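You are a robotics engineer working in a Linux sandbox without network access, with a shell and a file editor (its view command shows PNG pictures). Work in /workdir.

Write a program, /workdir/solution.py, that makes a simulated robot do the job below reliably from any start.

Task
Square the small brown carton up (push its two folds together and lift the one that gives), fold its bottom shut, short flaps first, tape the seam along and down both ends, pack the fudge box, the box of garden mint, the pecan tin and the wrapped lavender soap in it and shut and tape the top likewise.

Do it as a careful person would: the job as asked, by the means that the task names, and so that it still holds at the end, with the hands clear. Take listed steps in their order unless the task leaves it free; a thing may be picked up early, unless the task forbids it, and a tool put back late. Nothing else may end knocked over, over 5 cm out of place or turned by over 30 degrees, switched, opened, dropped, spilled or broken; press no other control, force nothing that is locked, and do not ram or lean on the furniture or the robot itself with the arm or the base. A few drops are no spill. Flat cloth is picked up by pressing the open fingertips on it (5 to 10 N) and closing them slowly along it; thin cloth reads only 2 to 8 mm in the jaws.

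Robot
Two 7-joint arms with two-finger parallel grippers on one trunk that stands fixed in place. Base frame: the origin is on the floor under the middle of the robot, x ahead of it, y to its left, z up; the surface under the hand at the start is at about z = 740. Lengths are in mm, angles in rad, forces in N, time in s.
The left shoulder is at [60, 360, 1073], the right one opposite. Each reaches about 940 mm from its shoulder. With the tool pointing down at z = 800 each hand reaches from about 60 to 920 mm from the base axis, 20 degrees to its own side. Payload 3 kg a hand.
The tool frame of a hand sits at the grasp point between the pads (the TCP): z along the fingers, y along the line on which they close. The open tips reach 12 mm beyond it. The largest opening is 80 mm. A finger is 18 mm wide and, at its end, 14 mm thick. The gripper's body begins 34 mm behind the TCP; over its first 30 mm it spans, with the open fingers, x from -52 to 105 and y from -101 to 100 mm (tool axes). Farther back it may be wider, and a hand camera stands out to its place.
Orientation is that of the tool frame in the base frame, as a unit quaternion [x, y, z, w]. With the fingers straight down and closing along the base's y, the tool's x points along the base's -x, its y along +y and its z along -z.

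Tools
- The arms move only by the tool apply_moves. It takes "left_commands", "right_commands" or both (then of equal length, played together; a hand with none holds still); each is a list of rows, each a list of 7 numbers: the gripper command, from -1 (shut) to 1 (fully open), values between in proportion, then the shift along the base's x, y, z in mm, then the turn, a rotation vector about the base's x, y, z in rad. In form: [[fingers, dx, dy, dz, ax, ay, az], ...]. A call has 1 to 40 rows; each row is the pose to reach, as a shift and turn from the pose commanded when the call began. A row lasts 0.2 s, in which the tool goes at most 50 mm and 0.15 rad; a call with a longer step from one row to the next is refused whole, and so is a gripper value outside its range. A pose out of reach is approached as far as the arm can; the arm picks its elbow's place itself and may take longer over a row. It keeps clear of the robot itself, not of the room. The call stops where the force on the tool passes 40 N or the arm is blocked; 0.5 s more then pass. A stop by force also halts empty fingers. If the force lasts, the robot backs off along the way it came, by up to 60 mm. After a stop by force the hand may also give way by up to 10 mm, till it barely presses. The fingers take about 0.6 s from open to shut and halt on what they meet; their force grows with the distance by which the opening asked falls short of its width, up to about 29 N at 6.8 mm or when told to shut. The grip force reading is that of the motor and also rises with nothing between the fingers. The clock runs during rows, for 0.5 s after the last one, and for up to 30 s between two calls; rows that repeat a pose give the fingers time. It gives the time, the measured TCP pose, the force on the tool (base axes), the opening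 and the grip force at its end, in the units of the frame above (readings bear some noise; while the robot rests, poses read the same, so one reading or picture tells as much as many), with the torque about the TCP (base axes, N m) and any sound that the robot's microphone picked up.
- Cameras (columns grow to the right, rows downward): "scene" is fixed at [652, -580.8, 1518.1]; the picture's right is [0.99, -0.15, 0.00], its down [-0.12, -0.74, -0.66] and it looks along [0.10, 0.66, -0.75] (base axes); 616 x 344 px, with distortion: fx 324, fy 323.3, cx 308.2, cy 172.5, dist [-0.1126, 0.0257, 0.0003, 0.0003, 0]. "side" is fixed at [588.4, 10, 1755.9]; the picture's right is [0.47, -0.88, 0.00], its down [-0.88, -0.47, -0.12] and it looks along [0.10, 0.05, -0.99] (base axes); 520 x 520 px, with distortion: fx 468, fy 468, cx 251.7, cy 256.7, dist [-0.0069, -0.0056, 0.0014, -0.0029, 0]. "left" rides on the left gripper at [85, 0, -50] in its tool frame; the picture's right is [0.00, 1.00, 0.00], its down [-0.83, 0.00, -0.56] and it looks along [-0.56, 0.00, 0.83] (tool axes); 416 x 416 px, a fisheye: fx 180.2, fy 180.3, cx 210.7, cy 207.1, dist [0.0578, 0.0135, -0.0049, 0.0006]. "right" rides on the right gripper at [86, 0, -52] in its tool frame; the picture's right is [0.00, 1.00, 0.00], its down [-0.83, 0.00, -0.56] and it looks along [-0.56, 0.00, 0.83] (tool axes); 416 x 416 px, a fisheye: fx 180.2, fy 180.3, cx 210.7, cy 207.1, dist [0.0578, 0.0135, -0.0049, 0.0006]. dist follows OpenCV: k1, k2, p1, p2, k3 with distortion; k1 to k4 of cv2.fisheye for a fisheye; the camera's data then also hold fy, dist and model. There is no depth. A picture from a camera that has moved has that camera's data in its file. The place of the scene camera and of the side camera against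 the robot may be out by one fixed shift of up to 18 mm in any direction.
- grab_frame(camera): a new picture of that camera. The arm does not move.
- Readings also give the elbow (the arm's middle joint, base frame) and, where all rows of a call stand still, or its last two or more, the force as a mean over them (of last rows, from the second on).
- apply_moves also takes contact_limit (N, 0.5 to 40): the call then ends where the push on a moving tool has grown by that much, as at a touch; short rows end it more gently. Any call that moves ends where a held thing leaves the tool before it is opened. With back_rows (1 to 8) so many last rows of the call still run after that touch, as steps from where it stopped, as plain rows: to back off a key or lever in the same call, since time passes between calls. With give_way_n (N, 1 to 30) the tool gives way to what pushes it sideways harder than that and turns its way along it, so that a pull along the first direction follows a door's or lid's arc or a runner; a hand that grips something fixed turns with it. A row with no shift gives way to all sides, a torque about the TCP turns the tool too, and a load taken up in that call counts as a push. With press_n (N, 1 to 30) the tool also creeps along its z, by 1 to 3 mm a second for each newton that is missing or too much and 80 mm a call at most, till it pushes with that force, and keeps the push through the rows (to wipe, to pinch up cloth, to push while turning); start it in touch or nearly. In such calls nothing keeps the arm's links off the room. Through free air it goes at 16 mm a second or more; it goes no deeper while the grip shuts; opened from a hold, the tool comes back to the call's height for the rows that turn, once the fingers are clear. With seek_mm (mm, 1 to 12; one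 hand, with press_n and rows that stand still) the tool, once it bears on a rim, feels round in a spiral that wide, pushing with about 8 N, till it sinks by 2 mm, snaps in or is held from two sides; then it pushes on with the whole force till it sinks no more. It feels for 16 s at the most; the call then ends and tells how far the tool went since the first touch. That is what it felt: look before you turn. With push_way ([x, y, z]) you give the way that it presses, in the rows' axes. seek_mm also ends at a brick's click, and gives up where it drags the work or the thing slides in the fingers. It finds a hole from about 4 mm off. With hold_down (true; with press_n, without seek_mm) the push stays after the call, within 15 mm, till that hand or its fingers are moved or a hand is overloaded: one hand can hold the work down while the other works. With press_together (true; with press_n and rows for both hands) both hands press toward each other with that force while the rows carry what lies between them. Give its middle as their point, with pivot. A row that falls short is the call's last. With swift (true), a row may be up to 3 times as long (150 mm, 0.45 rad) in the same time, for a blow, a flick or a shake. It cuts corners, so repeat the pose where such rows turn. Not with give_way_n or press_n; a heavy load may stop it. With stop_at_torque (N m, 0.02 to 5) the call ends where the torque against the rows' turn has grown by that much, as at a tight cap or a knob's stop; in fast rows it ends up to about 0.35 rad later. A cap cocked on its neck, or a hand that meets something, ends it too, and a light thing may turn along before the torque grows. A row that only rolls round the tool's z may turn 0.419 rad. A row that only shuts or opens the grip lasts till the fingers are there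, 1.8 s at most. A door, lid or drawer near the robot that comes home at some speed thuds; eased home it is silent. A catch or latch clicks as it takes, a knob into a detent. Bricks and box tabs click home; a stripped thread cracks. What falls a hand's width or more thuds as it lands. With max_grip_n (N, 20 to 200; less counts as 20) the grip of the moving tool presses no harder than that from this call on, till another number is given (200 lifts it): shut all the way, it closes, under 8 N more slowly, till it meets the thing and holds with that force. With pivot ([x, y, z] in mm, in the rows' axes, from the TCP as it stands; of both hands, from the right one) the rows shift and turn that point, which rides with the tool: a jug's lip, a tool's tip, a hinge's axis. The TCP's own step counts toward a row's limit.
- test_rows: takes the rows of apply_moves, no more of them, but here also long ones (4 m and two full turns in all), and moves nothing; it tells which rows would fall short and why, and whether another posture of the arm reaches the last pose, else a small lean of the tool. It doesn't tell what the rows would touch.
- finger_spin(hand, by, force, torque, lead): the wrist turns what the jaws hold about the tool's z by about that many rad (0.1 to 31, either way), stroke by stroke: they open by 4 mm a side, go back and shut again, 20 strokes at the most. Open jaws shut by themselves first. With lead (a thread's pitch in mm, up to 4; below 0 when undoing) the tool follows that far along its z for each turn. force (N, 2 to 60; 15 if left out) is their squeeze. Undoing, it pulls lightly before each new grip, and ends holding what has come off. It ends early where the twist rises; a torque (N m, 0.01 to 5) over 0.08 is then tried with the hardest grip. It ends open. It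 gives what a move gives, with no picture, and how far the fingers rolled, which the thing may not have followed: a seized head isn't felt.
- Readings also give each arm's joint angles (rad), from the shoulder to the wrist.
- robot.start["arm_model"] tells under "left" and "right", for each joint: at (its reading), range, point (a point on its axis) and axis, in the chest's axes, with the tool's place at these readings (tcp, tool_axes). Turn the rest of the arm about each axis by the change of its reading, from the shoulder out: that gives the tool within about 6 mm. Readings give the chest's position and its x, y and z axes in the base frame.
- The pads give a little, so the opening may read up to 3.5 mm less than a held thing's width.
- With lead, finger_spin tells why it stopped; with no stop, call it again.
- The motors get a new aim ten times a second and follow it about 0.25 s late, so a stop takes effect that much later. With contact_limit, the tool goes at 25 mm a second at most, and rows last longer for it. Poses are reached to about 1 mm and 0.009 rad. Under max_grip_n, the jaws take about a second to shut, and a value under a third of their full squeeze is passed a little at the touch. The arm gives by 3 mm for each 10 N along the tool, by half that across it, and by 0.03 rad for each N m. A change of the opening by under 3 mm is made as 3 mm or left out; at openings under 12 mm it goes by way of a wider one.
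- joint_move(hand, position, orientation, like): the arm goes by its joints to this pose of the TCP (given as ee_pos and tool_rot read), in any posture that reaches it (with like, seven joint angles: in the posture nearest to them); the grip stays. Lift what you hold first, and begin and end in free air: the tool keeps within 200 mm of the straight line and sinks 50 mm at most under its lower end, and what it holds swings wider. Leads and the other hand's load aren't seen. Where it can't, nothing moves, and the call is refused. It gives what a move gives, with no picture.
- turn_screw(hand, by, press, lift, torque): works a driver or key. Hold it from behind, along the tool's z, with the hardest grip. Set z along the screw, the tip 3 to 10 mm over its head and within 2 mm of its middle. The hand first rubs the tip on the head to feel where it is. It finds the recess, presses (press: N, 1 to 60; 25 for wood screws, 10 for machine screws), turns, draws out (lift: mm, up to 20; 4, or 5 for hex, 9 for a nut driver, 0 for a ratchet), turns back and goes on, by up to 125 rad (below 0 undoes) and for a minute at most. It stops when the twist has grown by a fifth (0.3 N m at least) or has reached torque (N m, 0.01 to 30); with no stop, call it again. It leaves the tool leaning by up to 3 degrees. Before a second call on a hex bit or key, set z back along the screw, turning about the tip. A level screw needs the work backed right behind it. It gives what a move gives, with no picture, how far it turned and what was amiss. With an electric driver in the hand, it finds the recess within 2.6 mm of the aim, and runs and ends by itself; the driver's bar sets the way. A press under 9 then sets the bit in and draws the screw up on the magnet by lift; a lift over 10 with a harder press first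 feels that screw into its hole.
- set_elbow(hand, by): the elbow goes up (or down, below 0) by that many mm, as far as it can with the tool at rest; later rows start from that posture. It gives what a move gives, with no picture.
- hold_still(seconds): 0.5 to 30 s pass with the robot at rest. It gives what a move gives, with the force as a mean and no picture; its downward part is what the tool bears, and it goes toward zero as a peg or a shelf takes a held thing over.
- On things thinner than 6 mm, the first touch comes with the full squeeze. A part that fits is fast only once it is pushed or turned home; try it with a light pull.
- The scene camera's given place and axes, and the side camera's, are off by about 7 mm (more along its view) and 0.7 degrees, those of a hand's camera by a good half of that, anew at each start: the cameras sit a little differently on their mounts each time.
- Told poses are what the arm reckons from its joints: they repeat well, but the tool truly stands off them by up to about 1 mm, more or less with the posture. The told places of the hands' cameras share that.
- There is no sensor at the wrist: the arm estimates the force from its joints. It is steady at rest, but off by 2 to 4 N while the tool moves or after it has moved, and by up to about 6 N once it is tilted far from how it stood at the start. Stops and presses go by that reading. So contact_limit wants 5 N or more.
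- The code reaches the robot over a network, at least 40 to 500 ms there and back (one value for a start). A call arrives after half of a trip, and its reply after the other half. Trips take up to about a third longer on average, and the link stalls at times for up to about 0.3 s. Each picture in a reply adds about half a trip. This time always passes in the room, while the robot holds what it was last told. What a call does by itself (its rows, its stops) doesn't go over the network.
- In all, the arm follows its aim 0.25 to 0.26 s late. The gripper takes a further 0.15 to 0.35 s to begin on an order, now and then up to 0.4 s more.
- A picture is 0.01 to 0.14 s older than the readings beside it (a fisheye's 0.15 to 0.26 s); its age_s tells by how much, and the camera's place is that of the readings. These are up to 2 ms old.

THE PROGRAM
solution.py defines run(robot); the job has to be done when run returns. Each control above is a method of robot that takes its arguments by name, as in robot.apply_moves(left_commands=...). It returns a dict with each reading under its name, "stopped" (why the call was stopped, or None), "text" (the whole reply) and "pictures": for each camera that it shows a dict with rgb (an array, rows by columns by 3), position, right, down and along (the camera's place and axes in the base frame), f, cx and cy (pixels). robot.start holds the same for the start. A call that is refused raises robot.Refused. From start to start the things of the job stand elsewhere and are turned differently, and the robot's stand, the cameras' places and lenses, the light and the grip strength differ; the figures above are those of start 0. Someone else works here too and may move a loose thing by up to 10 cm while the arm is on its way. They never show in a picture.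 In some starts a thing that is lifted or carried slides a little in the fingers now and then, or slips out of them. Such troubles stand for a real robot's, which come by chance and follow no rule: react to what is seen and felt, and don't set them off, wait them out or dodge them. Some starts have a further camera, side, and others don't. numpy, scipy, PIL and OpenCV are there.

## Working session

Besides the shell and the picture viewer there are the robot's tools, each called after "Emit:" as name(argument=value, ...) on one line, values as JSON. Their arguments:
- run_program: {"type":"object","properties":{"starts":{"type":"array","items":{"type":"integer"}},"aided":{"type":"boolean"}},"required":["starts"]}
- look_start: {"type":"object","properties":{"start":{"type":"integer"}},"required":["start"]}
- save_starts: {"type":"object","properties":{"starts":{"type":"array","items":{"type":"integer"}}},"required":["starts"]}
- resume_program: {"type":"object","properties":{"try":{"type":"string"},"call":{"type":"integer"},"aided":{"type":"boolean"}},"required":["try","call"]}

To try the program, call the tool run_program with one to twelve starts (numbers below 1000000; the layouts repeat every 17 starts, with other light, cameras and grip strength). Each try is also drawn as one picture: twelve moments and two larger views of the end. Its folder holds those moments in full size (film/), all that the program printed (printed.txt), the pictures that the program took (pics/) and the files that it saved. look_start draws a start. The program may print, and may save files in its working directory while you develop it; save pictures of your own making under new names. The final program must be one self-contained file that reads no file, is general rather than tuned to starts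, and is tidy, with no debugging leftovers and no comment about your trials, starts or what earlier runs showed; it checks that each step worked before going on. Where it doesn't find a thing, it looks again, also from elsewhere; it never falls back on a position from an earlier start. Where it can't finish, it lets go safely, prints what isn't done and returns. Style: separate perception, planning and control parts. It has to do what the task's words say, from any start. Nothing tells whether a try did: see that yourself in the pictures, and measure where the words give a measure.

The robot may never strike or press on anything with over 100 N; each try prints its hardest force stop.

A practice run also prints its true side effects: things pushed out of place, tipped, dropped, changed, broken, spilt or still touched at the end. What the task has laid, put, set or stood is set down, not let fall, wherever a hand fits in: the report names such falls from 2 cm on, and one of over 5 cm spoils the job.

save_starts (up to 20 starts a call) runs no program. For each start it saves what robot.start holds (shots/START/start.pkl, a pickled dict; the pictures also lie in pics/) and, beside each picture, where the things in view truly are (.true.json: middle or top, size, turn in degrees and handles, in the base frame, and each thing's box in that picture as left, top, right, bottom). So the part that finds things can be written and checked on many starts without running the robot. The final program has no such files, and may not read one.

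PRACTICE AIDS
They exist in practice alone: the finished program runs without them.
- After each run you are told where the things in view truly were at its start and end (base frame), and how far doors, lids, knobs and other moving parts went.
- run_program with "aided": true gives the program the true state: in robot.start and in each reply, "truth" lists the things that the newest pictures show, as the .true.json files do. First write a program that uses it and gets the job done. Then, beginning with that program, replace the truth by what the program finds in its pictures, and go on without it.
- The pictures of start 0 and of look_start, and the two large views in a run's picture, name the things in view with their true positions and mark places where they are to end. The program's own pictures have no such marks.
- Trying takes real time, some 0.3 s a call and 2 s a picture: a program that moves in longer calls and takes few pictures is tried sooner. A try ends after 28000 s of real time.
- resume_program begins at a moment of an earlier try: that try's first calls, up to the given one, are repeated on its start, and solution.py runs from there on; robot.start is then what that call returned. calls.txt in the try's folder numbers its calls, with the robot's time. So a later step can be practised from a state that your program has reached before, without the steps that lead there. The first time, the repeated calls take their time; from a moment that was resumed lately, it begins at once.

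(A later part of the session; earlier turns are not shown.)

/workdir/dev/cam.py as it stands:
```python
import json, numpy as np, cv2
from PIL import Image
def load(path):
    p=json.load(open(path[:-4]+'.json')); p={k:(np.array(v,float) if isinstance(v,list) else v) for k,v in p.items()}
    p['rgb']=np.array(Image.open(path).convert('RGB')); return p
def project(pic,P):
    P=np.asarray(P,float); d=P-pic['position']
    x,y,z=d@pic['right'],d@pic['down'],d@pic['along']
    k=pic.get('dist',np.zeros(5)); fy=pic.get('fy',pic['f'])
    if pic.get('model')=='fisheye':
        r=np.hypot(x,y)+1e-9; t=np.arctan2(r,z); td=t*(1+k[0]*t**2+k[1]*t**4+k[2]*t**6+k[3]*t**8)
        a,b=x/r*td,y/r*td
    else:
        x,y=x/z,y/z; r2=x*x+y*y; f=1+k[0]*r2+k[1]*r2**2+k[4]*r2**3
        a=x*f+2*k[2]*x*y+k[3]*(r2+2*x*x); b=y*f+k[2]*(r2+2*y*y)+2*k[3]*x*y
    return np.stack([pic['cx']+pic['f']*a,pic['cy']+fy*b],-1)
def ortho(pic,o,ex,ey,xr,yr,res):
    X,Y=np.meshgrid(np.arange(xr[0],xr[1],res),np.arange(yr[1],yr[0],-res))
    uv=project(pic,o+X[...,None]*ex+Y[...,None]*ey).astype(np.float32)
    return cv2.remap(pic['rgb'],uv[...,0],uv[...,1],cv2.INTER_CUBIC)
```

```bash
cd /workdir; cat dev/hook.py dev/mk.py dev/pv.py dev/reach.py; cat runs/067_start4/printed.txt | tail -80; ls runs | tail -20
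```

```text
# ---------------- development only
import pickle, base64, os, sys, time
np.set_printoptions(precision=1, suppress=True, linewidth=200)
N_ = 'small brown carton'
def box_fit(T):
    th=None
    for n in ('left','right','back'):
        if N_+' %s wall'%n in T: th=T[N_+' %s wall'%n]['now']; th=180-th if n=='back' else th
    if th is None: th=DEV.get('th',90)
    DEV['th']=th
    e=vec(cos(th),0,sin(th)); n=vec(sin(th),0,-cos(th))
    mid={'front':-75*e-1.75*Z,'back':75*e+1.75*Z,'left':vec(-105,0,0)-1.75*n,'right':vec(105,0,0)+1.75*n}
    A=[];B=[]
    for s,m in mid.items():
        k=N_ if s=='front' else N_+' %s wall'%s
        if k in T: A.append(m); B.append(T[k]['centre'])
        for end,sg in (('bottom',-1),('top',1)):
            k=N_+' %s %s flap'%(s,end)
            if k in T: A.append(m+vec(0,sg*(50.5 if s in('front','back') else 47),0)); B.append(T[k]['pivot'])
    A=np.array(A,float);B=np.array(B,float)
    if len(A)<3: return None
    Q=Rotation.align_vectors(B-B.mean(0),A-A.mean(0))[0].as_matrix()
    return B.mean(0)-Q@A.mean(0),Q,th
def true_carton(T,like):
    b=box_fit(T)
    if b is None: return None
    c,Q,th=b
    if abs(Q[2,2])>.7: st=LYING; hd=heading_of(Q[:,0])
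    elif abs(Q[2,0])>.7: st=ON_END; hd=heading_of(-Q[:,1])
    else: st=ON_FLAPS if c[2]>830 else UPRIGHT; hd=heading_of(Q[:,0]); th=th if Q[2,1]<0 else 180-th
    k=replace(like,x=c[0],y=c[1],heading=like.heading+wrap(hd-like.heading,180),stance=st,corner=th); F=list(k.flaps)
    for i in range(4):
        for n,t in T.items():
            if n.endswith(' flap') and np.linalg.norm(vec(*t['pivot'])-k.hinge(i)[0])<25: F[i]=t['now']
    return replace(k,flaps=tuple(F))
def say(c): return '%s(%.0f,%.0f,%.0f) c%.0f F%s'%(c.stance[-4:],c.x,c.y,c.heading,c.corner,[round(a) for a in c.flaps]) if c else 'None'
DEV={'T':{},'n':0,'log':[],'use_truth':USE_TRUTH}
class Spy:
    def __init__(s,r): s.r=r; s.start=r.start; s.Refused=r.Refused; s.n=CALL0; s.note(r.start)
    def note(s,o):
        for t in o.get('truth') or []: DEV['T'][t['name']]=t
        DEV['time']=o.get('time_s',DEV.get('time'))
    def __getattr__(s,name):
        def f(**k):
            s.n+=1; DEV['n']=s.n
            o=getattr(s.r,name)(**k)
            if name=='grab_frame': s.note(o)
            else: DEV['time']=o['time_s']
            if name=='apply_moves':
                fr=sys._getframe(1)
                while fr and type(fr.f_locals.get('self')).__name__!='Job': fr=fr.f_back
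                where='%s:%d'%(fr.f_code.co_name,fr.f_lineno) if fr else ''
                ex=[l[:110] for l in o['text'].split('\n') if 'heard' in l or 'reach' in l or 'short' in l or 'itself' in l]
                F=[np.linalg.norm(o[h+'_ft_force']) for h in HANDS]
                if o['stopped'] or ex or max(F)>LOUD: print('    #%d %s F%s%s w%.1f,%.1f'%(s.n,where,np.round(o['left_ft_force']).astype(int),np.round(o['right_ft_force']).astype(int),o['left_gripper_width'],o['right_gripper_width']),(o['stopped'] or '')[:90],*ex)
            return o
        return f
_find=find_carton
def find_carton(views,guesses,loose):
    t0=time.time(); c=_find(views,guesses,loose); T=DEV['T']; tc=true_carton(T,c or guesses[0]) if T else None
    DEV['log'].append(dict(pics=[v.picture for v in views],guesses=[dict(g.__dict__) for g in guesses],loose=list(loose),truth=tc and dict(tc.__dict__),n=DEV['n'],cams=[(v.camera.balance,v.camera.mount) for v in views],T=dict(T)))
    print('  look #%d t%.0f %s a%.2f'%(DEV['n'],DEV['time'],say(c),agreement(views,c) if c else 0),'| true',say(tc),'%.1fs'%(time.time()-t0))
    return tc if DEV['use_truth'] and tc else c
def _watch(name):
    f=globals()[name]
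    def g(views,*a,**k):
        o=f(views,*a,**k); t=DEV['T'].get(a[0].name if name=='find_item' else 'blue tape gun')
        print('  %s #%d'%(a[0].name if name=='find_item' else 'gun',DEV['n']),o and '(%.0f,%.0f,%.0f) a%.2f'%(o.x,o.y,o.heading,agreement(views,o)),'err',t and o and vec(o.x-t['centre'][0],o.y-t['centre'][1],wrap(o.heading-t['yaw'],90)),t and (t['foot_top_z'],t['tilt']))
        DEV['log'].append(dict(pics=[v.picture for v in views],what=name,n=DEV['n'],cams=[(v.camera.balance,v.camera.mount) for v in views],T=dict(DEV['T'])))
        return o
    globals()[name]=g
_watch('find_item'); _watch('find_gun')
_views=Job.views_from
def views_from(self,poses): DEV['T']={k:v for k,v in DEV['T'].items() if not k.startswith(N_)}; return _views(self,poses)
Job.views_from=views_from
def state_of(job):
    d=lambda t: t and dict(t.__dict__)
    return dict(carton=d(job.carton),gun=d(job.gun),table=d(job.table),cams={h:d(c) for h,c in job.cameras.items()},items={k.name:i and (i.x,i.y,i.heading,i.foot) for k,i in job.items.items()},aim={h:tuple(p) for h,p in job.arms.aim.items()},
      extra={k:v for k,v in job.__dict__.items() if isinstance(v,(int,float,bool))})
def restore(job,s):
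    def mk(cls,d): o=object.__new__(cls); o.__dict__.update(d); return o
    job.carton=Carton(**s['carton']); job.gun=Gun(**s['gun']); job.table=mk(Table,s['table']); job.cameras={h:mk(Camera,d) for h,d in s['cams'].items()}
    job.items={k:Item(*s['items'][k.name][:3],k,s['items'][k.name][3]) for k in KINDS}; job.arms.aim={h:Pose(*p) for h,p in s['aim'].items()}; job.__dict__.update(s['extra'])
def run(robot):
    job=Job(Spy(robot)); steps=job.steps(); states={}; cur=[0]
    if STATE: restore(job,pickle.loads(base64.b64decode(STATE)))
    _look=Job.look
    def look(self,*a,**k):
        _look(self,*a,**k); states[DEV['n']]=(cur[0],state_of(job))
    Job.look=look
    try:
        for k,(name,step) in enumerate(steps):
            if FIRST<=k<=LAST:
                cur[0]=k; print('== %d %s #%d t%.0f'%(k,name,DEV['n'],DEV['time']))
                if k: states[DEV['n']]=(k,state_of(job))
                step()
                if k==0: print('  edge',job.table.edge,say(job.carton),*[c.mount for c in job.cameras.values()])
        states[DEV['n']]=(LAST+1,state_of(job)); print('== end #%d t%.0f'%(DEV['n'],DEV['time']))
    except (Trouble,robot.Refused) as e:
        print('FAILED',e); job.withdraw()
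    finally:
        pickle.dump(states,open('states.pkl','wb')); pickle.dump(DEV['log'],open('looks.pkl','wb'))
"""mk.py [last=N] [truth=1] [from=RUN:CALL] [loud=N] [extra=file] | final"""
import sys,glob,pickle,base64
a=dict(x.split('=') for x in sys.argv[1:] if '=' in x)
src=''.join(open(f).read() for f in sorted(glob.glob('/workdir/src/[a-z]_*.py')))
if 'final' not in sys.argv:
    state=None; first=0; call=0
    if 'from' in a:
        r,call=a['from'].split(':'); S=pickle.load(open(glob.glob(f'/workdir/runs/{r}*/states.pkl')[0],'rb')); call=int(call); first,s=S[call]; state=base64.b64encode(pickle.dumps(s)).decode()
    src+="\nUSE_TRUTH=%s; FIRST=%s; LAST=%s; LOUD=%s; CALL0=%d\nSTATE=%r\n"%(a.get('truth',0),a.get('first',first),a.get('last',99),a.get('loud',22),call,state)+open('/workdir/dev/hook.py').read()
    if 'extra' in a: src+=open(a['extra']).read()
compile(src,'s','exec'); open('/workdir/solution.py','w').write(src)
import sys,glob,time; sys.path.insert(0,'/workdir/dev')
import numpy as np
np.set_printoptions(precision=1,suppress=True,linewidth=170)
from cam import load; from PIL import Image; import tr
exec(''.join(open(f).read() for f in sorted(glob.glob('/workdir/src/[a-d]_*.py'))))
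def draw(view,things,cover=(),k=2,crop=None):
    im=cv2.resize(view.picture['rgb'],None,fx=k,fy=k,interpolation=cv2.INTER_CUBIC); P=[]
    for t in things:
        if t is None: continue
        e=Edges(view,t.blocks(),cover); P+=list(e.pixels)
        for p,o in zip(e.pixels,e.outline): cv2.circle(im,tuple(np.round((p+.5)*k-.5).astype(int)),1 if k>2 else 0,(0,255,255) if o else (255,0,255),-1); 
    if crop and P:
        c=((np.max(P,0)+np.min(P,0))/2*k).astype(int).clip(crop//2,416*k-crop//2); im=im[c[1]-crop//2:c[1]+crop//2,c[0]-crop//2:c[0]+crop//2]
    return im
def save(ims,cols,name='a'):
    ims=list(ims); ims+=[ims[0]*0]*(-len(ims)%cols)
    Image.fromarray(np.vstack([np.hstack(ims[i:i+cols]) for i in range(0,len(ims),cols)])).save(f'/workdir/v/{name}.png')
from pv import *
GUN={1:(762,-558,11),5:(694,-333,6),8:(665,-482,-3),16:(664,-464,-4),4:(664,-506,1),0:(790,-440,5),12:(790,-480,12),11:(770,-440,20)}
R={s:f'runs/064_start{s}' for s in range(9)}; R[16]='runs/066_start33'; R[10]='runs/066_start27'
def m(h,ps): return min(spare_reach(h,p) for p in ps)
def m2(prs): return '%d/%d'%(m('left',[p[0] for p in prs]),m('right',[p[1] for p in prs]))
for s,r in R.items():
    pics=[load(f'{r}/pics/{f}.png') for f in ('002_left','003_right')]; views=[View(p,Camera(p)) for p in pics]
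    c=find_flat_carton(views); tb=Table(views,c); g=squaring_place(tb,c); w=sliding_way(tb,c,g); gun=find_gun(views[1:],(700,-420),(200,200))
    o='%d %s drag %s'%(s,np.round(place_of(g)).astype(int),m2(dragging(c,w[np.abs(w[:,2]-w[0,2])<=60]))); q=Squaring(g)
    o+=' sq '+m2([q.both(a,5) for a in range(2,81,6)]+[(q.pushing(88,0),q.clawing(25))])
    t=replace(g.moved(*g.point(70,0,0)[:2],g.heading),corner=85); p,way=standing_up(t); st=replace(t,stance=ON_FLAPS,corner=90); a=working_place(tb,st,-90,160)
    o+=' tip %d'%m('right',way+carrying(way[-1],st,a))+' short '+m2([on_short_flaps(a,x,15*(x==0)) for x in range(0,158,10)])
    b=working_place(tb,st,ALONG,215); u=replace(b,stance=UPRIGHT)
    o+=' long '+m2([on_long_flaps(k,x,20*(x==0)) for x in range(0,91,10) for k in (b,u)])+' hold %d'%m('left',[f(k) for f in (holding_shut,steadying) for k in (b,u)])
    gw=gun_raising(gun); o+=' gun %d,%d,pull%d'%(m('right',gw[:4]),m('right',gw[4:]),gw[0].p[0]-gw[-1].p[0])+' tape %d'%m('right',[taping(k,*x) for k in (b,u) for x in ((135,40,108),(128,-58,108),(98,6,55))])
    o+=' spread '+m2([inside_long_flaps(u,x) for x in range(0,-126,-25)]); k=working_place(tb,u,ACROSS,160,-90)
    pp=pinching(u,FAR_END,0,-u.v); o+=' carry %d'%m('right',[pp]+carrying(pp,u,k))+' raise %d'%m('left',[pinching(u,LEFT_SIDE,x,-u.u) for x in (-70,0,28)])
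    o+=' put %s'%[int(m('left',[p.release(k),p.release(k).at_height(985)])) for p in PACKINGS]
    o+=' get %s'%[int(m('left',p.grips(find_item(views[:1],p.kind,(680,220),(220,220)))[:1])) for p in PACKINGS]+' short '+m2([on_short_flaps(k,x) for x in range(0,158,10)])
    print(o)
== 0 finding the things #0 t0
  gun #12 (667,-508,1) a0.63 err [ 2.8 -1.9 -0.1] ([740.0, 798.0], 0)
  fudge box #12 (629,228,-81) a0.95 err [ 3.3 -0.3  0.2] ([744.0, 776.0], 0)
  box of garden mint #12 (725,243,-81) a0.98 err [ 0.7 -1.3  0.1] ([744.0, 784.0], 0)
  pecan tin #12 (642,130,-10) a0.95 err [  1.3  -3.2 -18.9] ([744.0, 782.0], 0)
  wrapped lavender soap #12 (744,148,5) a0.85 err [ 9.1  0.1 -3.7] ([744.0, 770.0], 0)
  edge 456.0 ying(628,-137,-62) c2 F[0, 0, 0, 0] [-2.7  1.2  5.7  0.3 -0.3  0. ] [-0.9 -2.4 -1.8 -0.1  0.3  0.3]
== 1 squaring the carton #12 t13
  look #19 t28 ying(621,-148,-90) c2 F[3, -1, 1, 2] a0.97 | true ying(621,-148,-90) c2 F[0, 0, 0, 0] 0.5s
    #23 push_folds:1245 F[-2 27  8][ -1 -28   1] w0.0,0.0 
    #31 push_folds:1259 F[-1 -1  2][ -4 -11  36] w0.0,70.0 
  look #36 t79 ying(619,-231,-89) c82 F[2, -1, -3, 0] a0.72 | true ying(619,-230,-90) c82 F[0, 0, 0, 0] 0.4s
== 2 standing the carton up #37 t81
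    #38 tip_up:1276 F[-1 -1  1][-4  1 -1] w79.9,50.0  right hand out of reach, approached as far as the arm can: row 11 (row 11: the arm would meet the robot's body
Starting the step anew: the left hand could not reach its place
    #40 withdraw:1208 F[1 0 1][-4  1  1] w79.9,63.9  right hand out of reach, approached as far as the arm can: row 2 (row 2: the arm would meet the robot's body; 
    #41 withdraw:1209 F[ 1 -1  1][-4  1  1] w79.9,63.9  right hand out of reach, approached as far as the arm can: row 1 (row 1: the arm would meet the robot's body; 
  look #44 t91 ying(619,-230,-90) c82 F[4, 1, 0, -20] a0.74 | true ying(619,-230,-90) c82 F[0, 0, 0, -20] 1.2s
  look #55 t119 laps(622,-108,-90) c80 F[-2, 2, 0, 0] a0.74 | true laps(621,-108,-90) c80 F[0, 0, 0, 0] 1.0s
== 3 folding the bottom shut #57 t125
  look #64 t152 laps(621,-108,-88) c88 F[98, 98, -2, -1] a0.70 | true laps(620,-108,-87) c87 F[100, 99, -2, -1] 2.0s
  look #76 t177 laps(620,-126,-20) c87 F[91, 91, -2, -1] a0.75 | true laps(620,-125,-20) c87 F[93, 93, -2, 0] 0.9s
  look #84 t198 laps(620,-126,-20) c87 F[89, 91, 50, 50] a0.76 | true laps(619,-125,-20) c87 F[90, 90, 49, 50] 0.6s
== 4 taping the bottom #86 t202
  gun #92 (667,-508,1) a0.59 err [ 2.9 -2.3 -0.2] ([740.0, 798.0], 0)
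    #96 take_gun:1399 F[-3  1 18][-2  0 -5] w78.5,22.1  right hand out of reach, approached as far as the arm can: row 20 (row 20: the arm is stretched; short by 14.0
Starting the step anew: the right hand could not reach its place
    #98 withdraw:1208 F[ 0 -1  8][-1 -1  0] w79.9,36.0  right hand out of reach, approached as far as the arm can: row 1 (row 1: the arm is stretched; short by 11.0 m
    #99 withdraw:1209 F[-1  0  3][-2  0 -1] w79.6,36.0  right hand out of reach, approached as far as the arm can: row 3 (row 3: the arm is stretched; short by 25.0 m
  look #102 t232 laps(614,-123,-20) c88 F[90, 90, 52, 50] a0.75 | true laps(612,-122,-20) c87 F[90, 90, 53, 53] 0.6s
FAILED the carton does not come out as it should
059_start8
060_start8
061_start8
062_start8
063_start8
064_start0
064_start1
064_start2
064_start3
064_start4
064_start5
064_start6
064_start7
064_start8
065_start1
066_start27
066_start33
066_start5
066_start8
067_start4
```

```bash
cd /workdir; cat dev/lib0.py; cat dev/e11.py dev/e12.py dev/e14.py
```

```text
import math, time, json, pickle
import numpy as np, cv2
from scipy.spatial.transform import Rotation as Rot, Slerp
np.set_printoptions(precision=1, suppress=True, linewidth=160)
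def V(*a): return np.array(a, float)
def unit(v): v=np.asarray(v,float); return v/np.linalg.norm(v)
def frame(z, y):
    """tool rotation matrix from finger direction z and closing line y"""
    z=unit(z); y=np.asarray(y,float); y=unit(y-z*(y@z)); return np.column_stack([np.cross(y,z),y,z])
def rz(deg): return Rot.from_euler('z',deg,degrees=True).as_matrix()
def rax(ax,deg): return Rot.from_rotvec(unit(ax)*math.radians(deg)).as_matrix()
DOWN=frame((0,0,-1),(0,1,0))
HANDS=('left','right'); DBG=0
def turn(A,B): return np.linalg.norm(Rot.from_matrix(B@A.T).as_rotvec())
def angles(h,R):
    """swing (x, y) from straight down and twist about the vertical, the twist within the wrist's range"""
    z=R[:,2]; ax=np.cross(V(0,0,-1),z); n=np.linalg.norm(ax); sw=ax/n*math.atan2(n,-z[2]) if n>1e-9 else ax
    T=Rot.from_rotvec(-sw).as_matrix()@R@DOWN.T; mid=math.radians(-78 if h=='left' else 62)
    return V(sw[0],sw[1],(math.atan2(T[1,0],T[0,0])-mid+math.pi)%(2*math.pi)-math.pi+mid)
def from_angles(a): return Rot.from_rotvec((a[0],a[1],0)).as_matrix()@rz(math.degrees(a[2]))@DOWN
class Rig:
    def __init__(s, robot):
        s.r=robot; s.last=robot.start; s.n=0
        s.p={h:np.array(s.last[h+'_ee_pos'],float) for h in HANDS}
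        s.R={h:Rot.from_quat(s.last[h+'_tool_rot']).as_matrix() for h in HANDS}
        s.g={h:(s.last[h+'_gripper_width'] if s.last[h+'_grip_force']<8 else 0) for h in HANDS}
        s.truth={}
        s.note(s.last)
    def note(s,o):
        s.cur=o.get('truth') or []
        for t in (o.get('truth') or []):
            if isinstance(t,dict) and 'name' in t: s.truth[t['name']]=t
    def pos(s,h): return np.array(s.last[h+'_ee_pos'],float)
    def rot(s,h): return Rot.from_quat(s.last[h+'_tool_rot']).as_matrix()
    def force(s,h): return np.array(s.last[h+'_ft_force'],float)
    def sync(s,h): s.p[h]=s.pos(h); s.R[h]=s.rot(h)
    def play(s, paths, **kw):
        """paths: hand -> list of (p,R,g)"""
        n=max(len(v) for v in paths.values())
        for h in paths:
            k=len(s.line(h,*paths[h][0],step=48,astep=0.145))
            if k>1: paths={a:s.line(a,*paths[a][0],n=k)+paths[a][1:] for a in paths}
        n=max(len(v) for v in paths.values())
        for i in range(0,n,40):
            args={}
            for h,v in paths.items():
                v=v+[v[-1]]*(n-len(v))
                args[h+'_commands']=[[float(np.clip(g/40-1,-1,1))]+[float(a) for a in p-s.p[h]]+[float(a) for a in Rot.from_matrix(R@s.R[h].T).as_rotvec()] for p,R,g in v[i:i+40]]
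                s._end=getattr(s,'_end',{}); s._end[h]=v[i:i+40][-1]
            o=s.r.apply_moves(**args,**kw); s.last=o; s.note(o)
            for h in paths:
                s.p[h],s.R[h],s.g[h]=s._end[h]
            extra=[l for l in o['text'].split('\n') if not l.startswith(('time_s','left_','right_','chest','left joints','right joints','truth','stops so far'))]
            if any('heard' in l for l in extra): print('   ',[l for l in extra if 'heard' in l][0][:100])
            for h in paths:
                if np.linalg.norm(s.pos(h)-s.p[h])>5+0.7*np.linalg.norm(s.force(h)) and not o['stopped']: print('   SHORT',h,s.pos(h)-s.p[h],' / '.join(extra)[:200]); s.sync(h); assert not getattr(s,'strict',0),'short'
            if o['stopped']:
                (None if 'contact_limit' in kw else print('   STOP',o['stopped'][:100]))
                for h in paths: s.sync(h)
                return False
        return True
    def line(s,h,p=None,R=None,g=None,step=40,astep=0.12,frm=None,n=None):
        p0,R0,g0=frm if frm else (s.p[h],s.R[h],s.g[h])
        p=p0 if p is None else np.asarray(p,float); R=R0 if R is None else R; g=g0 if g is None else g
        a,b=angles(h,R0),angles(h,R); f=lambda t: from_angles(a+(b-a)*t)
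        if R0[2,2]>-0.5 and R[2,2]>-0.5: rv=Rot.from_matrix(R@R0.T).as_rotvec(); f=lambda t: Rot.from_rotvec(rv*t).as_matrix()@R0
        tot=max(turn(f(k/8),f((k+1)/8)) for k in range(8))*8
        if n is None: n=max(1,math.ceil(np.linalg.norm(p-p0)/step),math.ceil(tot/astep))
        return [(p0+(p-p0)*k/n,f(k/n),g) for k in range(1,n+1)]
    def via(s,h,pts,step=40,astep=0.12):
        out=[];frm=None
        for q in pts:
            q=tuple(q)+(None,)*(3-len(q))
            out+=s.line(h,*q,step=step,astep=astep,frm=frm); frm=out[-1]
        return out
    def go(s,h,p=None,R=None,g=None,step=40,astep=0.12,**kw):
        return s.play({h:s.line(h,p,R,g,step,astep)},**kw)
    def go2(s,L,Rr,step=40,astep=0.12,**kw):
        a=s.line('left',*L,step=step,astep=astep); b=s.line('right',*Rr,step=step,astep=astep); n=max(len(a),len(b))
        return s.play({'left':s.line('left',*L,n=n),'right':s.line('right',*Rr,n=n)},**kw)
    def snap(s,cam,name=None):
        o=s.r.grab_frame(camera=cam); s.note(o)
        return o['pictures'][cam]
    def show(s,tag=''):
        o=s.last
        print(tag,'t=%.1f'%o['time_s'],*[f"| {h[0]} p={s.pos(h)} e={s.pos(h)-s.p[h]} F={s.force(h)} w={o[h+'_gripper_width']} gf={o[h+'_grip_force']}" for h in HANDS])

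def view(cam,target,right=(0,1,0)):
    a=unit(target-cam); y=np.array(right,float); y=unit(y-a*(a@y)); d=np.cross(a,y)
    R=frame(0.83*a-0.56*d,y)
    return cam-R@V(86,0,-52),R

def ang(g,tag='',cam=None,hands='lr'):
    if cam: g.snap(cam)
    T=g.truth; cur={t['name'] for t in g.cur}
    def a(n):
        n='small brown carton '+n
        return ('%.1f' if 'left wall' in n else '%.0f')%(T[n]['now']+0.001) if n in cur else '?'
    w=[a(n+' wall') for n in ('left','right','back')]
    s='W '+','.join(w)+' B '+','.join(a(n+' bottom flap') for n in ('left','right','front','back'))+' T '+','.join(a(n+' top flap') for n in ('left','right','front','back'))
    c=T.get('small brown carton inside'); c2=T.get('small brown carton') if 'small brown carton' in cur else None
    hs=''.join(f" |{h[0]} {np.round(g.pos(h)).astype(int).tolist()} F{np.round(g.force(h)).astype(int).tolist()} w{g.last[h+'_gripper_width']:.0f}" for h in HANDS if h[0] in hands)
    print('[%s]'%tag,s,'in',[int(x) for x in c['top']],int(c['yaw']),('t%d'%c2['tilt']) if c2 else '',hs.replace(', ',','))
Z=V(0,0,1)
def gun(g,tag='',cam=None):
    if cam: g.snap(cam)
    t=[t for t in g.cur if t['name']=='blue tape gun']
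    R=g.rot('right'); p=g.pos('right')
    if not t: print(tag,'gun unseen F',g.force('right')); return
    t=t[0]
    print(tag,'gun c',R.T@(V(*t['centre'])-p),'h',R.T@(V(*t['handles'][0])-p),'yaw',t['yaw'],'tilt',t['tilt'],t['foot_top_z'],'F',g.force('right'),'T',g.last['right_torque'],'w',g.last['right_gripper_width'])
GRIP=V(-33,-17,-2); ROLLER=V(139,-48,0)
def gun_ori(heading,psi): return rz(heading)@rax((0,1,0),psi)@rax((1,0,0),90)
def gun_pose(roller,G): return roller+G@(GRIP-ROLLER),G@DOWN,0
def gun_low(G):
    """height of the gun's origin when its nose rests on z=0"""
    n=G.T@Z
    return -min((ROLLER+V(0,0,z))@n-r*np.hypot(n[0],n[1]) for z,r in ((-29,10),(-25,12)))
def take_gun(g):
    t=g.truth['blue tape gun']; G0=rz(t['yaw']); C=V(*t['centre'])
    p=C+G0@GRIP
    g.go('right',p+V(0,0,70),G0@DOWN,44); g.go('right',p,step=20); g.go('right',g=0); gun(g,'shut')
    G1=gun_ori(t['yaw'],50); rv=Rot.from_matrix(G1@G0.T).as_rotvec()
    nose=C+G0@(ROLLER+V(0,0,-29)); path=[]
    for k in range(1,21):
        G=Rot.from_rotvec(rv*k/20).as_matrix()@G0
        o=nose-G@(ROLLER+V(0,0,-29)); o[2]=740+gun_low(G)+max(0,k-13)*8
        path.append((o+G@GRIP,G@DOWN,0))
    g.play({'right':path[:13]}); gun(g,'half'); g.play({'right':path[13:]}); gun(g,'up')
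def sq_frames(g):
    c=g.truth['small brown carton inside']; yaw=c['yaw']
    u=rz(yaw)@V(1,0,0); v=rz(yaw)@V(0,1,0)
    return V(c['top'][0],c['top'][1],740)+45*v,u,v
def tipR(i,al):
    """shut hand leaning back by al degrees from the way i that it pushes, camera up and ahead"""
    t=math.radians(al); z=-Z*math.cos(t)+i*math.sin(t); x=i*math.cos(t)+Z*math.sin(t)
    return frame(z,np.cross(z,x))
def tip(p,i,al):
    R=tipR(i,al); return p-9*R[:,0]-12*R[:,2],R,0
def sq_stage(O,u,th,shift):
    t=math.radians(th); A=O+u*(-105+shift)+Z*3.5
    e=u*math.cos(t)+Z*math.sin(t); n=-u*math.sin(t)+Z*math.cos(t)
    C=A+210*u+150*e
    return A,C,e,n
def sq_left(O,u,th,k):
    t=math.radians(th); A,C,e,n=sq_stage(O,u,th,150*(1-math.cos(t))); al=float(np.clip(th-18,0,52))
    hh=1.5+18*math.sin(math.radians(al))
    return tip(A+u*(k-3.5*math.sin(t)+(max(0,hh-5)/math.tan(t)))+Z*(hh-3.5),u,al)
def sq_right(O,u,th,k):
    t=math.radians(th); A,C,e,n=sq_stage(O,u,th,150*(1-math.cos(t)))
    return tip(C+u*(3.5*math.sin(t)-k)-Z*7.2,-u,-4)
def claw(u,top,be=15,w=70):
    """open hand over a corner: the outer pad at the corner's u, the inner fingertip at its height"""
    t=math.radians(be); z=-Z*math.cos(t)-u*math.sin(t); R=frame(z,-u)
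    return top-u*w/math.cos(t)-w/2*R[:,1]-12*z,R,w
def pass1(g,O,u,v):
    g.go2(tip(O-125*u+120*Z,u,0),tip(O+275*u+120*Z,-u,-4)); g.go2(tip(O-115*u+1.5*Z,u,0),tip(O+265*u+1.5*Z,-u,-4),step=20)
    g.go2(sq_left(O,u,2,14),sq_right(O,u,2,14),step=3); ang(g,2)
    K=lambda th: np.interp(th,[6,12,20,30,40,55],[14,11,6,3,2,1])
    for ths in (range(4,21,2),range(23,81,3)):
        g.play({'left':[sq_left(O,u,th,K(th)) for th in ths],'right':[sq_right(O,u,th,K(th)) for th in ths]}); ang(g,ths[-1])
    ths=range(76,19,-4)
    g.play({'left':[sq_left(O,u,th,-3) for th in ths],'right':[sq_right(O,u,th,-3) for th in ths]}); ang(g,'rest')
def pass2(g,O,u,v,top=140):
    def corner(th,shift=None):
        t=math.radians(th); A,C,e,n=sq_stage(O,u,th,150*(1-math.cos(t)) if shift is None else shift)
        return C+3.5*Z+u*3.5*math.sin(t)
    g.go('right',g.p['right']+u*8+Z*40); g.go('right',*claw(u,corner(25)+u*10+Z*30)); g.go('right',*claw(u,corner(25)+u*10+Z*3),step=15)
    K=lambda th: np.interp(th,[20,40,55],[4,2,1])
    ths=range(25,89,3)
    g.play({'left':[sq_left(O,u,th,K(th)) for th in ths],'right':[claw(u,corner(th)-u*(K(th)+4*th/90)+Z*1) for th in ths]}); ang(g,ths[-1])
    g.play({'right':[(g.p['right'],g.R['right'],70)]*5},press_n=15,push_way=[0,0,-1],hold_down=True); ang(g,'press'); 
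    g.go('left',g.p['left']-u*60+Z*150,step=20); ang(g,'alone')
    sh=150*(1-math.cos(math.radians(88)))
    dz=g.pos('right')[2]-claw(u,corner(88))[0][2]; print('dz',dz); g.sync('right')
    def at(th,up): return claw(u,corner(th,sh)+u*(-4+(18/math.tan(math.radians(180-th)) if th>90 else 0))+Z*up)
    for th in range(100,top+1,10):
        g.go('right',*at(th,dz-3*(th<120)),step=6); ang(g,th,hands='r')
    for th in (125,110,95,85):
        p,R,w=at(th,dz+6); g.go('right',p+u*5,step=6); ang(g,th,hands='r')
    g.go('right',g.p['right']+Z*60+u*10); ang(g,'free',hands='')
def side_hand(point,a,d,tilt=30,w=50):
    """open hand whose fingertips bear on a wall at point, pushing along a, the wrist raised toward d"""
    t=math.radians(tilt); z=a*math.cos(t)-d*math.sin(t); x=a*math.sin(t)+d*math.cos(t)
    R=frame(z,np.cross(z,x)); return point-9*x-12*z,R,w
def roll_box(g,c,a,half,off,deg,c_end,lift,sq=4):
    """squeeze the box at centre c between the hands along a (left to right) and roll it by deg about a"""
    d=rax(a,-deg/2)@Z
    def hands(c,Q,gap): return [side_hand(c+Q@(off+s*a*(half+gap)),-s*Q@a,Q@d) for s in (-1,1)]
    I=np.eye(3)
    g.go2(*hands(c+Z*90,I,30)); g.go2(*hands(c,I,20)); g.go2(*hands(c,I,-sq),step=5); ang(g,'hold')
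    way=[(c+Z*lift*k/3,I) for k in (1,2,3)]+[(c+Z*lift+(c_end+Z*25-c-Z*lift)*k/16,rax(a,deg*k/16)) for k in range(1,17)]
    P=[hands(cc,Q,-sq) for cc,Q in way]
    for i in range(0,len(P),4 if DBG else 99):
        Q=P[i:i+(4 if DBG else 99)]; g.play({'left':[p[0] for p in Q],'right':[p[1] for p in Q]}); ang(g,'roll %d'%i)
        if DBG: print('   err',*[(g.pos(h)-g.p[h],np.degrees(Rot.from_matrix(g.rot(h)@g.R[h].T).as_rotvec())) for h in HANDS])
    Q=rax(a,deg); g.go2(*hands(c_end+Z*1,Q,-sq),step=5); ang(g,'down'); g.go2(*hands(c_end+Z*1,Q,20),step=5); g.go2(*hands(c_end+Z*140,Q,60))
def park(g,y=0):
    g.go2((V(480,330,1100),DOWN,80),(V(480,-420,1100),DOWN,80))
def parts(g,end='bottom'):
    for n in ('left','right','front','back'):
        t=g.truth.get('small brown carton %s %s flap'%(n,end)); t and print('  ',n,t['pivot'],t['axis'],t['now'])
def box_fit(T):
    """centre, axes (u,v,w) and wall angle from the true parts"""
    N='small brown carton'; th=90
    for n in ('left','right','back'):
        if N+' %s wall'%n in T: th=T[N+' %s wall'%n]['now']; th=180-th if n=='back' else th
    t=math.radians(th); e=V(math.cos(t),0,math.sin(t)); n=V(math.sin(t),0,-math.cos(t))
    mid={'front':-75*e-1.75*Z,'back':75*e+1.75*Z,'left':V(-105,0,0)-1.75*n,'right':V(105,0,0)+1.75*n}
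    A=[];B=[]
    for s,m in mid.items():
        k=N if s=='front' else N+' %s wall'%s
        if k in T: A.append(m); B.append(T[k]['centre'])
        for end,sg in (('bottom',-1),('top',1)):
            k=N+' %s %s flap'%(s,end)
            if k in T: A.append(m+V(0,sg*(50.5 if s in('front','back') else 47),0)); B.append(T[k]['pivot'])
    A=np.array(A,float);B=np.array(B,float)
    if len(A)<3: return None
    Q=Rot.align_vectors(B-B.mean(0),A-A.mean(0))[0].as_matrix()
    return B.mean(0)-Q@A.mean(0),Q,th
def look_box(g,cams=('side','scene')):
    T={}
    for c in cams:
        g.snap(c); T.update({t['name']:t for t in g.cur})
    g.cur=list(T.values()); return box_fit(T)
def ang(g,tag='',cam=None,hands='lr'):
    if cam: look_box(g,(cam,) if isinstance(cam,str) else cam)
    T={t['name']:t for t in g.cur}; b=box_fit(T)
    def a(n):
        n='small brown carton '+n
        return '%.0f'%(T[n]['now']+0.001) if n in T else '?'
    s='B '+','.join(a(n+' bottom flap') for n in ('left','right','front','back'))+' T '+','.join(a(n+' top flap') for n in ('left','right','front','back'))
    if b: s='W%.1f '%b[2]+s+' c%s u%.0f/%.0f v%.0f'%(np.round(b[0]).astype(int).tolist(),math.degrees(math.atan2(b[1][1,0],b[1][0,0])),math.degrees(math.asin(b[1][2,0])),math.degrees(math.asin(np.clip(b[1][2,1],-1,1))))
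    hs=''.join(f" |{h[0]} {np.round(g.pos(h)).astype(int).tolist()} F{np.round(g.force(h)).astype(int).tolist()}" for h in HANDS if h[0] in hands)
    print('[%s]'%tag,(s+hs).replace(', ',','))
def flat_axes(Q):
    u=unit(Q[:,0]*V(1,1,0)); return u,np.cross(Z,u)
def tip_up(g,h,c,u,v,dbg=True):
    """pinch the upper near flap of the lying tube and stand the tube on its far flaps"""
    hinge=c-50.5*v+76.75*Z; R=frame(v,Z if h=='left' else -Z); p=hinge-50*v
    g.go(h,p-70*v+Z*60,R,50); g.go(h,p-70*v); g.go(h,p,step=20); g.go(h,g=0); ang(g,'pinch','side',hands=h[0])
    piv=c+125.5*v; piv[2]=740; arm=p-piv
    path=[]
    for a in range(5,91,5):
        Q=rax(u,-a); back=200*min(1,a/45)
        path.append((piv-back*v+Q@arm,Q@R,0))
    for i in range(0,18,3 if dbg else 18):
        g.play({h:path[i:i+(3 if dbg else 18)]}); ang(g,'tip%d'%(5*i+15),'side' if i in(6,15) else None,hands=h[0])
def probe(g,h,poses):
    rows=[[0]+[float(a) for a in p-g.p[h]]+[float(a) for a in Rot.from_matrix(R@g.R[h].T).as_rotvec()] for p,R in [x[:2] for x in poses]]
    o=g.r.test_rows(**{h+'_commands':rows}); return o['text']
def hinge(c,u,v,name,up=True):
    """hinge middle, inward direction of an upper flap of the standing box (u,v level; 'u+','u-','v+','v-')"""
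    s=1 if name[1]=='+' else -1
    if name[0]=='u': return c+s*106.75*u+47*Z,-s*u
    return c+s*76.75*v+50.5*Z,-s*v
def flap_dirs(i,deg):
    t=math.radians(deg); return Z*math.cos(t)+i*math.sin(t), -i*math.cos(t)+Z*math.sin(t)   # along, outer normal
def touch(point,n,R,w=0):
    """TCP that puts the fingertips' nearest corner on the plane through point with normal n"""
    m=R.T@n; s=-np.clip(m*8,-1,1)*V(9,14+w/2,0)+V(0,0,12)
    return point-R@s
def stand_axes(Q):
    u=unit(Q[:,0]*V(1,1,0)); return u,np.cross(Z,u)

def cam_down(d):
    """hand straight down with its camera toward d"""
    return frame(-Z,np.cross(-Z,d))
def lean(R,d,deg):
    """R with the wrist leaning toward d"""
    return rax(np.cross(Z,d),deg)@R
def short_pose(c,u,v,s,deg,hand,r=None,gap=0):
    """shut hand on the short flap at end s, folded by deg"""
    H,i=hinge(c,u,v,'u+' if s>0 else 'u-'); side=np.cross(Z,-i)*hand
    R=lean(cam_down(-i*math.cos(math.radians(50))+side*math.sin(math.radians(50))),-i,15)
    d,n=flap_dirs(i,deg); r=np.interp(deg,[0,50,90,135],[62,55,38,30]) if r is None else r
    return touch(H+d*r+n*(1.75+gap)-side*14,n,R),R,0
def long_pose(c,u,v,s,deg,r=None,gap=0,w=50):
    H,i=hinge(c,u,v,'v+' if s>0 else 'v-'); R=lean(cam_down(-i),-i,25)
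    d,n=flap_dirs(i,deg); r=np.interp(deg,[0,50,90],[64,56,40]) if r is None else r
    return touch(H+d*r+n*(1.75+gap),n,R,w),R,w
def both(g,q,**kw): return g.play({'left':[x[0] for x in q],'right':[x[1] for x in q]},**kw)
def up(q,h): return [(p+Z*h,R,w) for p,R,w in q]

def edge_fold(g,h,H,i,R,w,top=90,dbg=True,sink=3):
    """press on a flap's edge and draw it inward"""
    def at(a,sink=sink):
        d,n=flap_dirs(i,a); r=np.interp(a,[0,45,90],[75,75,60])
        tipc=H+d*r+n*1.75*min(1,a/20)-Z*sink
        return tipc+i*np.interp(a,[0,45],[-2,-5])*(-1)*0-12*R[:,2],R,w
    g.go(h,at(0,-60)[0],R,w); g.go(h,*at(0,-4)); g.go(h,*at(0),step=4); ang(g,'on',hands=h[0])
    A=[0,5,10,15,20,30,45,60,75,90]; A=[a for a in A if a<=top]
    for a0,a1 in zip(A,A[1:]):
        if not g.play({h:[at(a) for a in np.linspace(a0,a1,4)[1:]]}): break
        if dbg or a1 in (30,90): ang(g,a1,hands=h[0])
    g.play({h:[at(a,-3) for a in np.linspace(a1,a1*.4,6)]}); g.go(h,g.p[h]+Z*70)
def hold_flaps(g,c,u,v,at=-70,tilt=40,press=2):
    top=c+Z*52.25+u*at; R=lean(cam_down(-u),-u,tilt); p=touch(top,Z,R,0); p-=v*((p-top)@v)
    g.go('left',p+Z*110,R,80); g.go('left',p+Z*50); g.go('left',p-Z*press,step=8)

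def carry(g,h,c,u,v,name,c2,hd2,cam):
    H,i=hinge(c,u,v,name); R=cam_down(cam); hd=math.degrees(math.atan2(u[1],u[0]))
    g.go(h,H+Z*130,R,40); g.go(h,H+Z*58,step=20); g.go(h,g=0)
    Y=rz(hd2-hd); g.go(h,V(c2[0],c2[1],c[2])+Y@(H+Z*60-c),Y@R,step=15,astep=.06)
    g.go(h,g.p[h]-Z*2); g.go(h,g=40); g.go(h,g.p[h]+Z*80)
def jn(g,h='right'): print('     q',np.round(g.last[h+'_joint angles'],2).tolist(),'elbow',np.round(g.last[h+'_elbow']).tolist())

def gp(g,tag,cam='side'):
    g.snap(cam); t=[t for t in g.cur if t['name']=='blue tape gun']
    R=g.rot('right'); p=g.pos('right'); b=box_fit({t['name']:t for t in g.cur})
    s='gun? '
    if t:
        t=t[0]; c=V(*t['centre']); h=V(*t['handles'][0]); d=R.T@(c-h); s='c%s rel%.0f '%(np.round(R.T@(c-p)),math.degrees(math.atan2(d[1],-d[0])))
    print(tag,s,'box',np.round(b[0][:2]) if b else '?','F',np.round(g.force('right')),'Tz %.2f'%(R[:,2]@g.last['right_torque']),'w',g.last['right_gripper_width'],'L',np.round(g.force('left')))

def put_gun(g,C,yaw):
    G0=rz(yaw); G1=gun_ori(yaw,50); rv=Rot.from_matrix(G1@G0.T).as_rotvec()
    nose=C+G0@(ROLLER+V(0,0,-29)); path=[]
    for k in range(20,-1,-1):
        G=Rot.from_rotvec(rv*k/20).as_matrix()@G0
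        o=nose-G@(ROLLER+V(0,0,-29)); o[2]=740+gun_low(G)+max(0,k-13)*8
        path.append((o+G@GRIP,G@DOWN,0))
    g.go('right',path[0][0]+Z*60,path[0][1]); g.go('right',*path[0]); g.play({'right':path}); gun(g,'down')
    g.go('right',g=44); g.go('right',g.p['right']+Z*120)
def wall_hand(point,a,d,tilt,w=60):
    p,R,w=side_hand(point,a,d,tilt,w)
    return (p if tilt>=0 else p-18*d+18*R[:,0]),R,w
def flip(g,c,u,v,end,sq=4):
    def hands(c,deg,gap):
        Q=rax(v,-deg); lam=np.interp(deg,[0,80,180],[25,0,-45])
        return [wall_hand(c+Q@(-7*Z+s*v*(78.5+gap)),-s*v,Q@Z,lam) for s in (1,-1)]
    g.go2(*hands(c+Z*150,0,50)); g.go2(*hands(c,0,20)); jn(g,'left'); jn(g); g.go2(*hands(c,0,-sq),step=5); ang(g,'hold','side')
    g.go2(*hands(c+Z*60,0,-sq),step=15); ang(g,'lift','side')
    for a0 in range(0,180,45):
        both(g,[hands(c+Z*60+(end+Z*60-c-Z*60)*max(0,(a-90)/90),a,-sq) for a in range(a0+5,a0+46,5)]); ang(g,'roll%d'%(a0+45),'side')
    jn(g,'left'); jn(g)
    g.go2(*hands(end+Z*1,180,-sq),step=10); ang(g,'down','side'); g.go2(*hands(end+Z*1,180,20),step=5); g.go2(*hands(end+Z*200,180,60))

def quarter(g,c,v,off,d0,lam0,lam1,end,lift,sq=5):
    """squeeze the box (centre c) along v at the offset off and roll its top toward the robot by 90 degrees"""
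    def hands(c,deg,gap):
        Q=rax(v,deg); lam=np.interp(deg,[0,90],[lam0,lam1])
        return [side_hand(c+Q@(off+s*v*(78.5+gap)),-s*v,Q@d0,lam,60) for s in (1,-1)]
    g.go2(*hands(c,0,20)); g.go2(*hands(c,0,-sq),step=8); ang(g,'hold','scene')
    g.go2(*hands(c+Z*lift,0,-sq),step=15); ang(g,'lift','scene')
    both(g,[hands(c+Z*lift+(end+Z*(lift+c[2]-end[2])-c-Z*lift)*a/90,a,-sq) for a in range(5,91,5)]); ang(g,'roll','scene')
    jn(g,'left'); jn(g)
    g.go2(*hands(end+Z*1,90,-sq),step=10); ang(g,'down','scene'); g.go2(*hands(end+Z*1,90,20),step=8); ang(g,'free','scene')
    return hands

def near_axes(Q,hd):
    u=unit(Q[:,0]*V(1,1,0)); u=u*np.sign(u@rz(hd)[:,0]); return u,np.cross(Z,u)
def inner_pose(c,u,v,s,deg,gap=0,w=50):
    H,i=hinge(c,u,v,'v+' if s>0 else 'v-'); R=lean(cam_down(-i),-i,8)
    d,n=flap_dirs(i,deg); r=np.interp(-deg,[0,60,110],[56,52,48])
    return touch(H+d*r-n*(1.75+gap),-n,R,w),R,w
def spread(g,c,u,v,top=110,hold=3):
    P=lambda a,gap=0:[inner_pose(c,u,v,s,-a,gap) for s in (1,-1)]
    g.go2(*up(P(0,10),70)); g.go2(*P(0,10),step=15); ang(g,'in')
    both(g,[P(a) for a in range(0,51,5)]); ang(g,50,'scene')
    both(g,[P(a) for a in range(55,top+1,5)]); ang(g,top,'scene'); g.r.hold_still(seconds=hold)
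    both(g,[P(a,4) for a in range(top-10,40,-10)]); g.go2(*up(P(45,4),90)); ang(g,'spread','scene')

ITEMS=(('fudge box',50,78,32,12,-6,27,790),('box of garden mint',72,48,40,24,40,0,789),('pecan tin',55,55,38,18,40,0,827),('wrapped lavender soap',50,74,26,10,-8,25,804))
def pick(g,name,wid,ln,ht,be,off):
    t=g.truth[name]; C=V(*t['centre']); k=0 if abs(t['size'][0]-ln)<1 else 1
    d=rz(t['yaw'])[:,k]; away=unit((C-V(60,360,0))*V(1,1,0))
    d=away if wid==ln else d*np.sign(d@away)
    R=lean(cam_down(d),-d,be); p=C+d*off+Z*(ht/2+2)
    g.go('left',V(*g.p['left'][:2],max(985,g.p['left'][2]))); g.go('left',V(p[0],p[1],985),R,min(80,wid+20)); g.go('left',p+Z*25); g.go('left',p,step=10); g.go('left',g=0,max_grip_n=20)
    g.go('left',p+Z*30,step=15); g.go('left',V(p[0],p[1],985)); g.snap('left'); t=g.truth[name]
    print(name,'w',g.last['left_gripper_width'],g.last['left_grip_force'],'F',g.force('left'),'held at',V(*t['centre'])-g.pos('left'),t['tilt'])
def place(g,name,c,u,v,wid,be,v0,zT):
    R=lean(cam_down(v),-v,be); p=c+v*v0; p[2]=zT; q=p.copy(); q[2]=985
    g.go('left',q,R); q[2]=900; g.go('left',q,step=10); ok=g.go('left',p,step=8); f=g.force('left'); g.snap('left'); a=V(*g.truth[name]['centre'])
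    g.go('left',g=min(80,wid+14)); q[2]=965; g.go('left',p+Z*30,step=10); g.go('left',q,step=25); g.snap('left'); t=g.truth[name]
    print('  placed',ok,f,'uv',(V(*t['centre'])-c)@np.c_[u,v],'z',t['foot_top_z'],'fell',a[2]-t['centre'][2],'tilt',t['tilt'],'yaw',t['yaw'])

def overfold(g,c,u,v,top=150,hold=10):
    P=lambda a,**k:(short_pose(c,u,v,-1,a,-1,**k),short_pose(c,u,v,1,a,-1,**k))
    g.go2(*up(P(0,gap=15),80)); g.go2(*P(0,gap=15)); ang(g,'ready','scene')
    both(g,[P(a) for a in np.linspace(0,90,16)]); ang(g,90)
    both(g,[P(a,r=np.interp(a,[90,135],[38,36])) for a in np.linspace(95,top,12)]); ang(g,top,'scene'); g.r.hold_still(seconds=hold)
    both(g,[P(a,r=36,gap=2) for a in np.linspace(top,70,7)]); g.go2(*up(P(70,r=36),130)); ang(g,'rest','scene',hands='')

QH={'left':[0,0.1,0,2.0,0,0.95,0.0],'right':[0,0.1,0,2.0,0,0.95,0.0]}
def jm(g,h,p,R,like=None):
    o=g.r.joint_move(hand=h,position=[float(a) for a in p],orientation=[float(a) for a in Rot.from_matrix(R).as_quat()],like=like or QH[h]); g.last=o; g.sync(h); jn(g,h)
def pinch_pose(c,u,v,name,a,cam,r=55):
    H,i=hinge(c,u,v,name); d,n=flap_dirs(i,a); R=frame(-d,np.cross(-d,cam)); return H+d*r,R
def long_pose(c,u,v,s,deg,r=None,gap=0,w=50):
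    H,i=hinge(c,u,v,'v+' if s>0 else 'v-'); lam=np.interp(deg,[-75,-40,0],[50,40,25]); R=lean(cam_down(-i),-i,lam)
    d,n=flap_dirs(i,deg); r=np.interp(deg,[0,50,90],[60,56,40]) if r is None else r
    if deg<-lam: return H+d*75+n*(1.75+gap)+R@V(9,0,15-12),R,w
    return H+d*r+n*(1.75+gap)+R@V(9*np.clip((65-deg)/7,-1,1),0,-12),R,w
def run(robot):
    g=Rig(robot); g.strict=1
    c,Q,th=look_box(g,('scene','side')); u,v=stand_axes(Q)
    d=unit(Z-u)
    g.go2(*[side_hand(c+Z*150+s*v*130,-s*v,d,10,60) for s in (1,-1)])
    c1=V(c[0],c[1],848.5)+u*15
    quarter(g,c,v,-u*35+d*9,d,10,0,c1,45)
    c2=V(c[0],c[1],792.25)
    H=quarter(g,c1,v,Z*45-u*35-u*9,-u,0,10,c2,25)
    g.go2(*H(c2+Z*200,90,60))
    park(g); ang(g,'end',('scene','side'))
def run(robot):
    g=Rig(robot); g.strict=1
    c,Q,th=look_box(g,('scene','side')); u,v=near_axes(Q,0)
    spread(g,c,u,v,125)
    g.go('left',V(480,330,1100),DOWN,80)
    c,Q,th=look_box(g,('scene','side')); u,v=near_axes(Q,0)
    carry(g,'right',c,u,v,'u+',V(640,-110,0),-110,-v); jn(g); park(g)
    for name,wid,ln,ht,be,v0,off,zT in ITEMS:
        c,Q,th=look_box(g,('scene','side')); u,v=near_axes(Q,-90); ang(g,'box',hands='')
        pick(g,name,wid,ln,ht,be,off); place(g,name,c,u,v,wid,be,v0,zT)
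    park(g); ang(g,'end',('scene','side'))
def run(robot):
    g=Rig(robot); g.g['right']=0
    c,Q,th=look_box(g,('scene','side')); u,v=near_axes(Q,0); hd=math.degrees(math.atan2(u[1],u[0]))
    top=c+Z*52.25
    def at(a,z,psi): return gun_pose(top+u*a+Z*z,gun_ori(hd,psi))
    def go(tag,a,z,psi,step=5,cam='side'): g.go('right',*at(a,z,psi),step=step); gp(g,tag,cam)
    go('near',128,-58,108); go('press',108,-58,108,3); go('-30',108,-30,108); go('-8',108,-8,108)
    go('edge',106,2,85); go('over',98,6,55); go('85',80,6,55)
    g.go('left',g.p['left']+Z*30-u*20); R=lean(cam_down(v),v,30); p=touch(top+v*58,Z,R,0)
    g.go('left',p+Z*50+v*60-u*70,R,40); g.go('left',p+Z*15); g.go('left',p-Z*8,step=5); gp(g,'hold')
    go('0',0,7,55,8); go('-95',-95,7,55,8); go('-108',-108,9,55); go('off',-125,10,30); go('turn',-126,-12,-20); go('press',-113,-12,-20,3)
    go('-55',-113,-55,-20); print('MARK',g.last['time_s'])
    go('back',-128,-58,20); go('p50',-128,-62,50); go('p70',-133,-62,70); go('d70',-133,-72,70); go('d80',-133,-80,70); go('p85',-136,-80,85); go('out',-160,-80,85)
    g.go('right',*at(-220,100,55)); g.go('right',*gun_pose(V(600,-380,950),gun_ori(0,55)))
    g.go('left',g.p['left']+Z*100,g=80)
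    g.go('left',*view(top-u*260+Z*60+v*40,top-u*108-Z*30,v)); g.snap('left')
    g.go('left',top+Z*200+v*100,DOWN)
    g.go('left',*view(top+u*170+Z*130+v*60,top+u*108-Z*10,-v)); g.snap('left')
```

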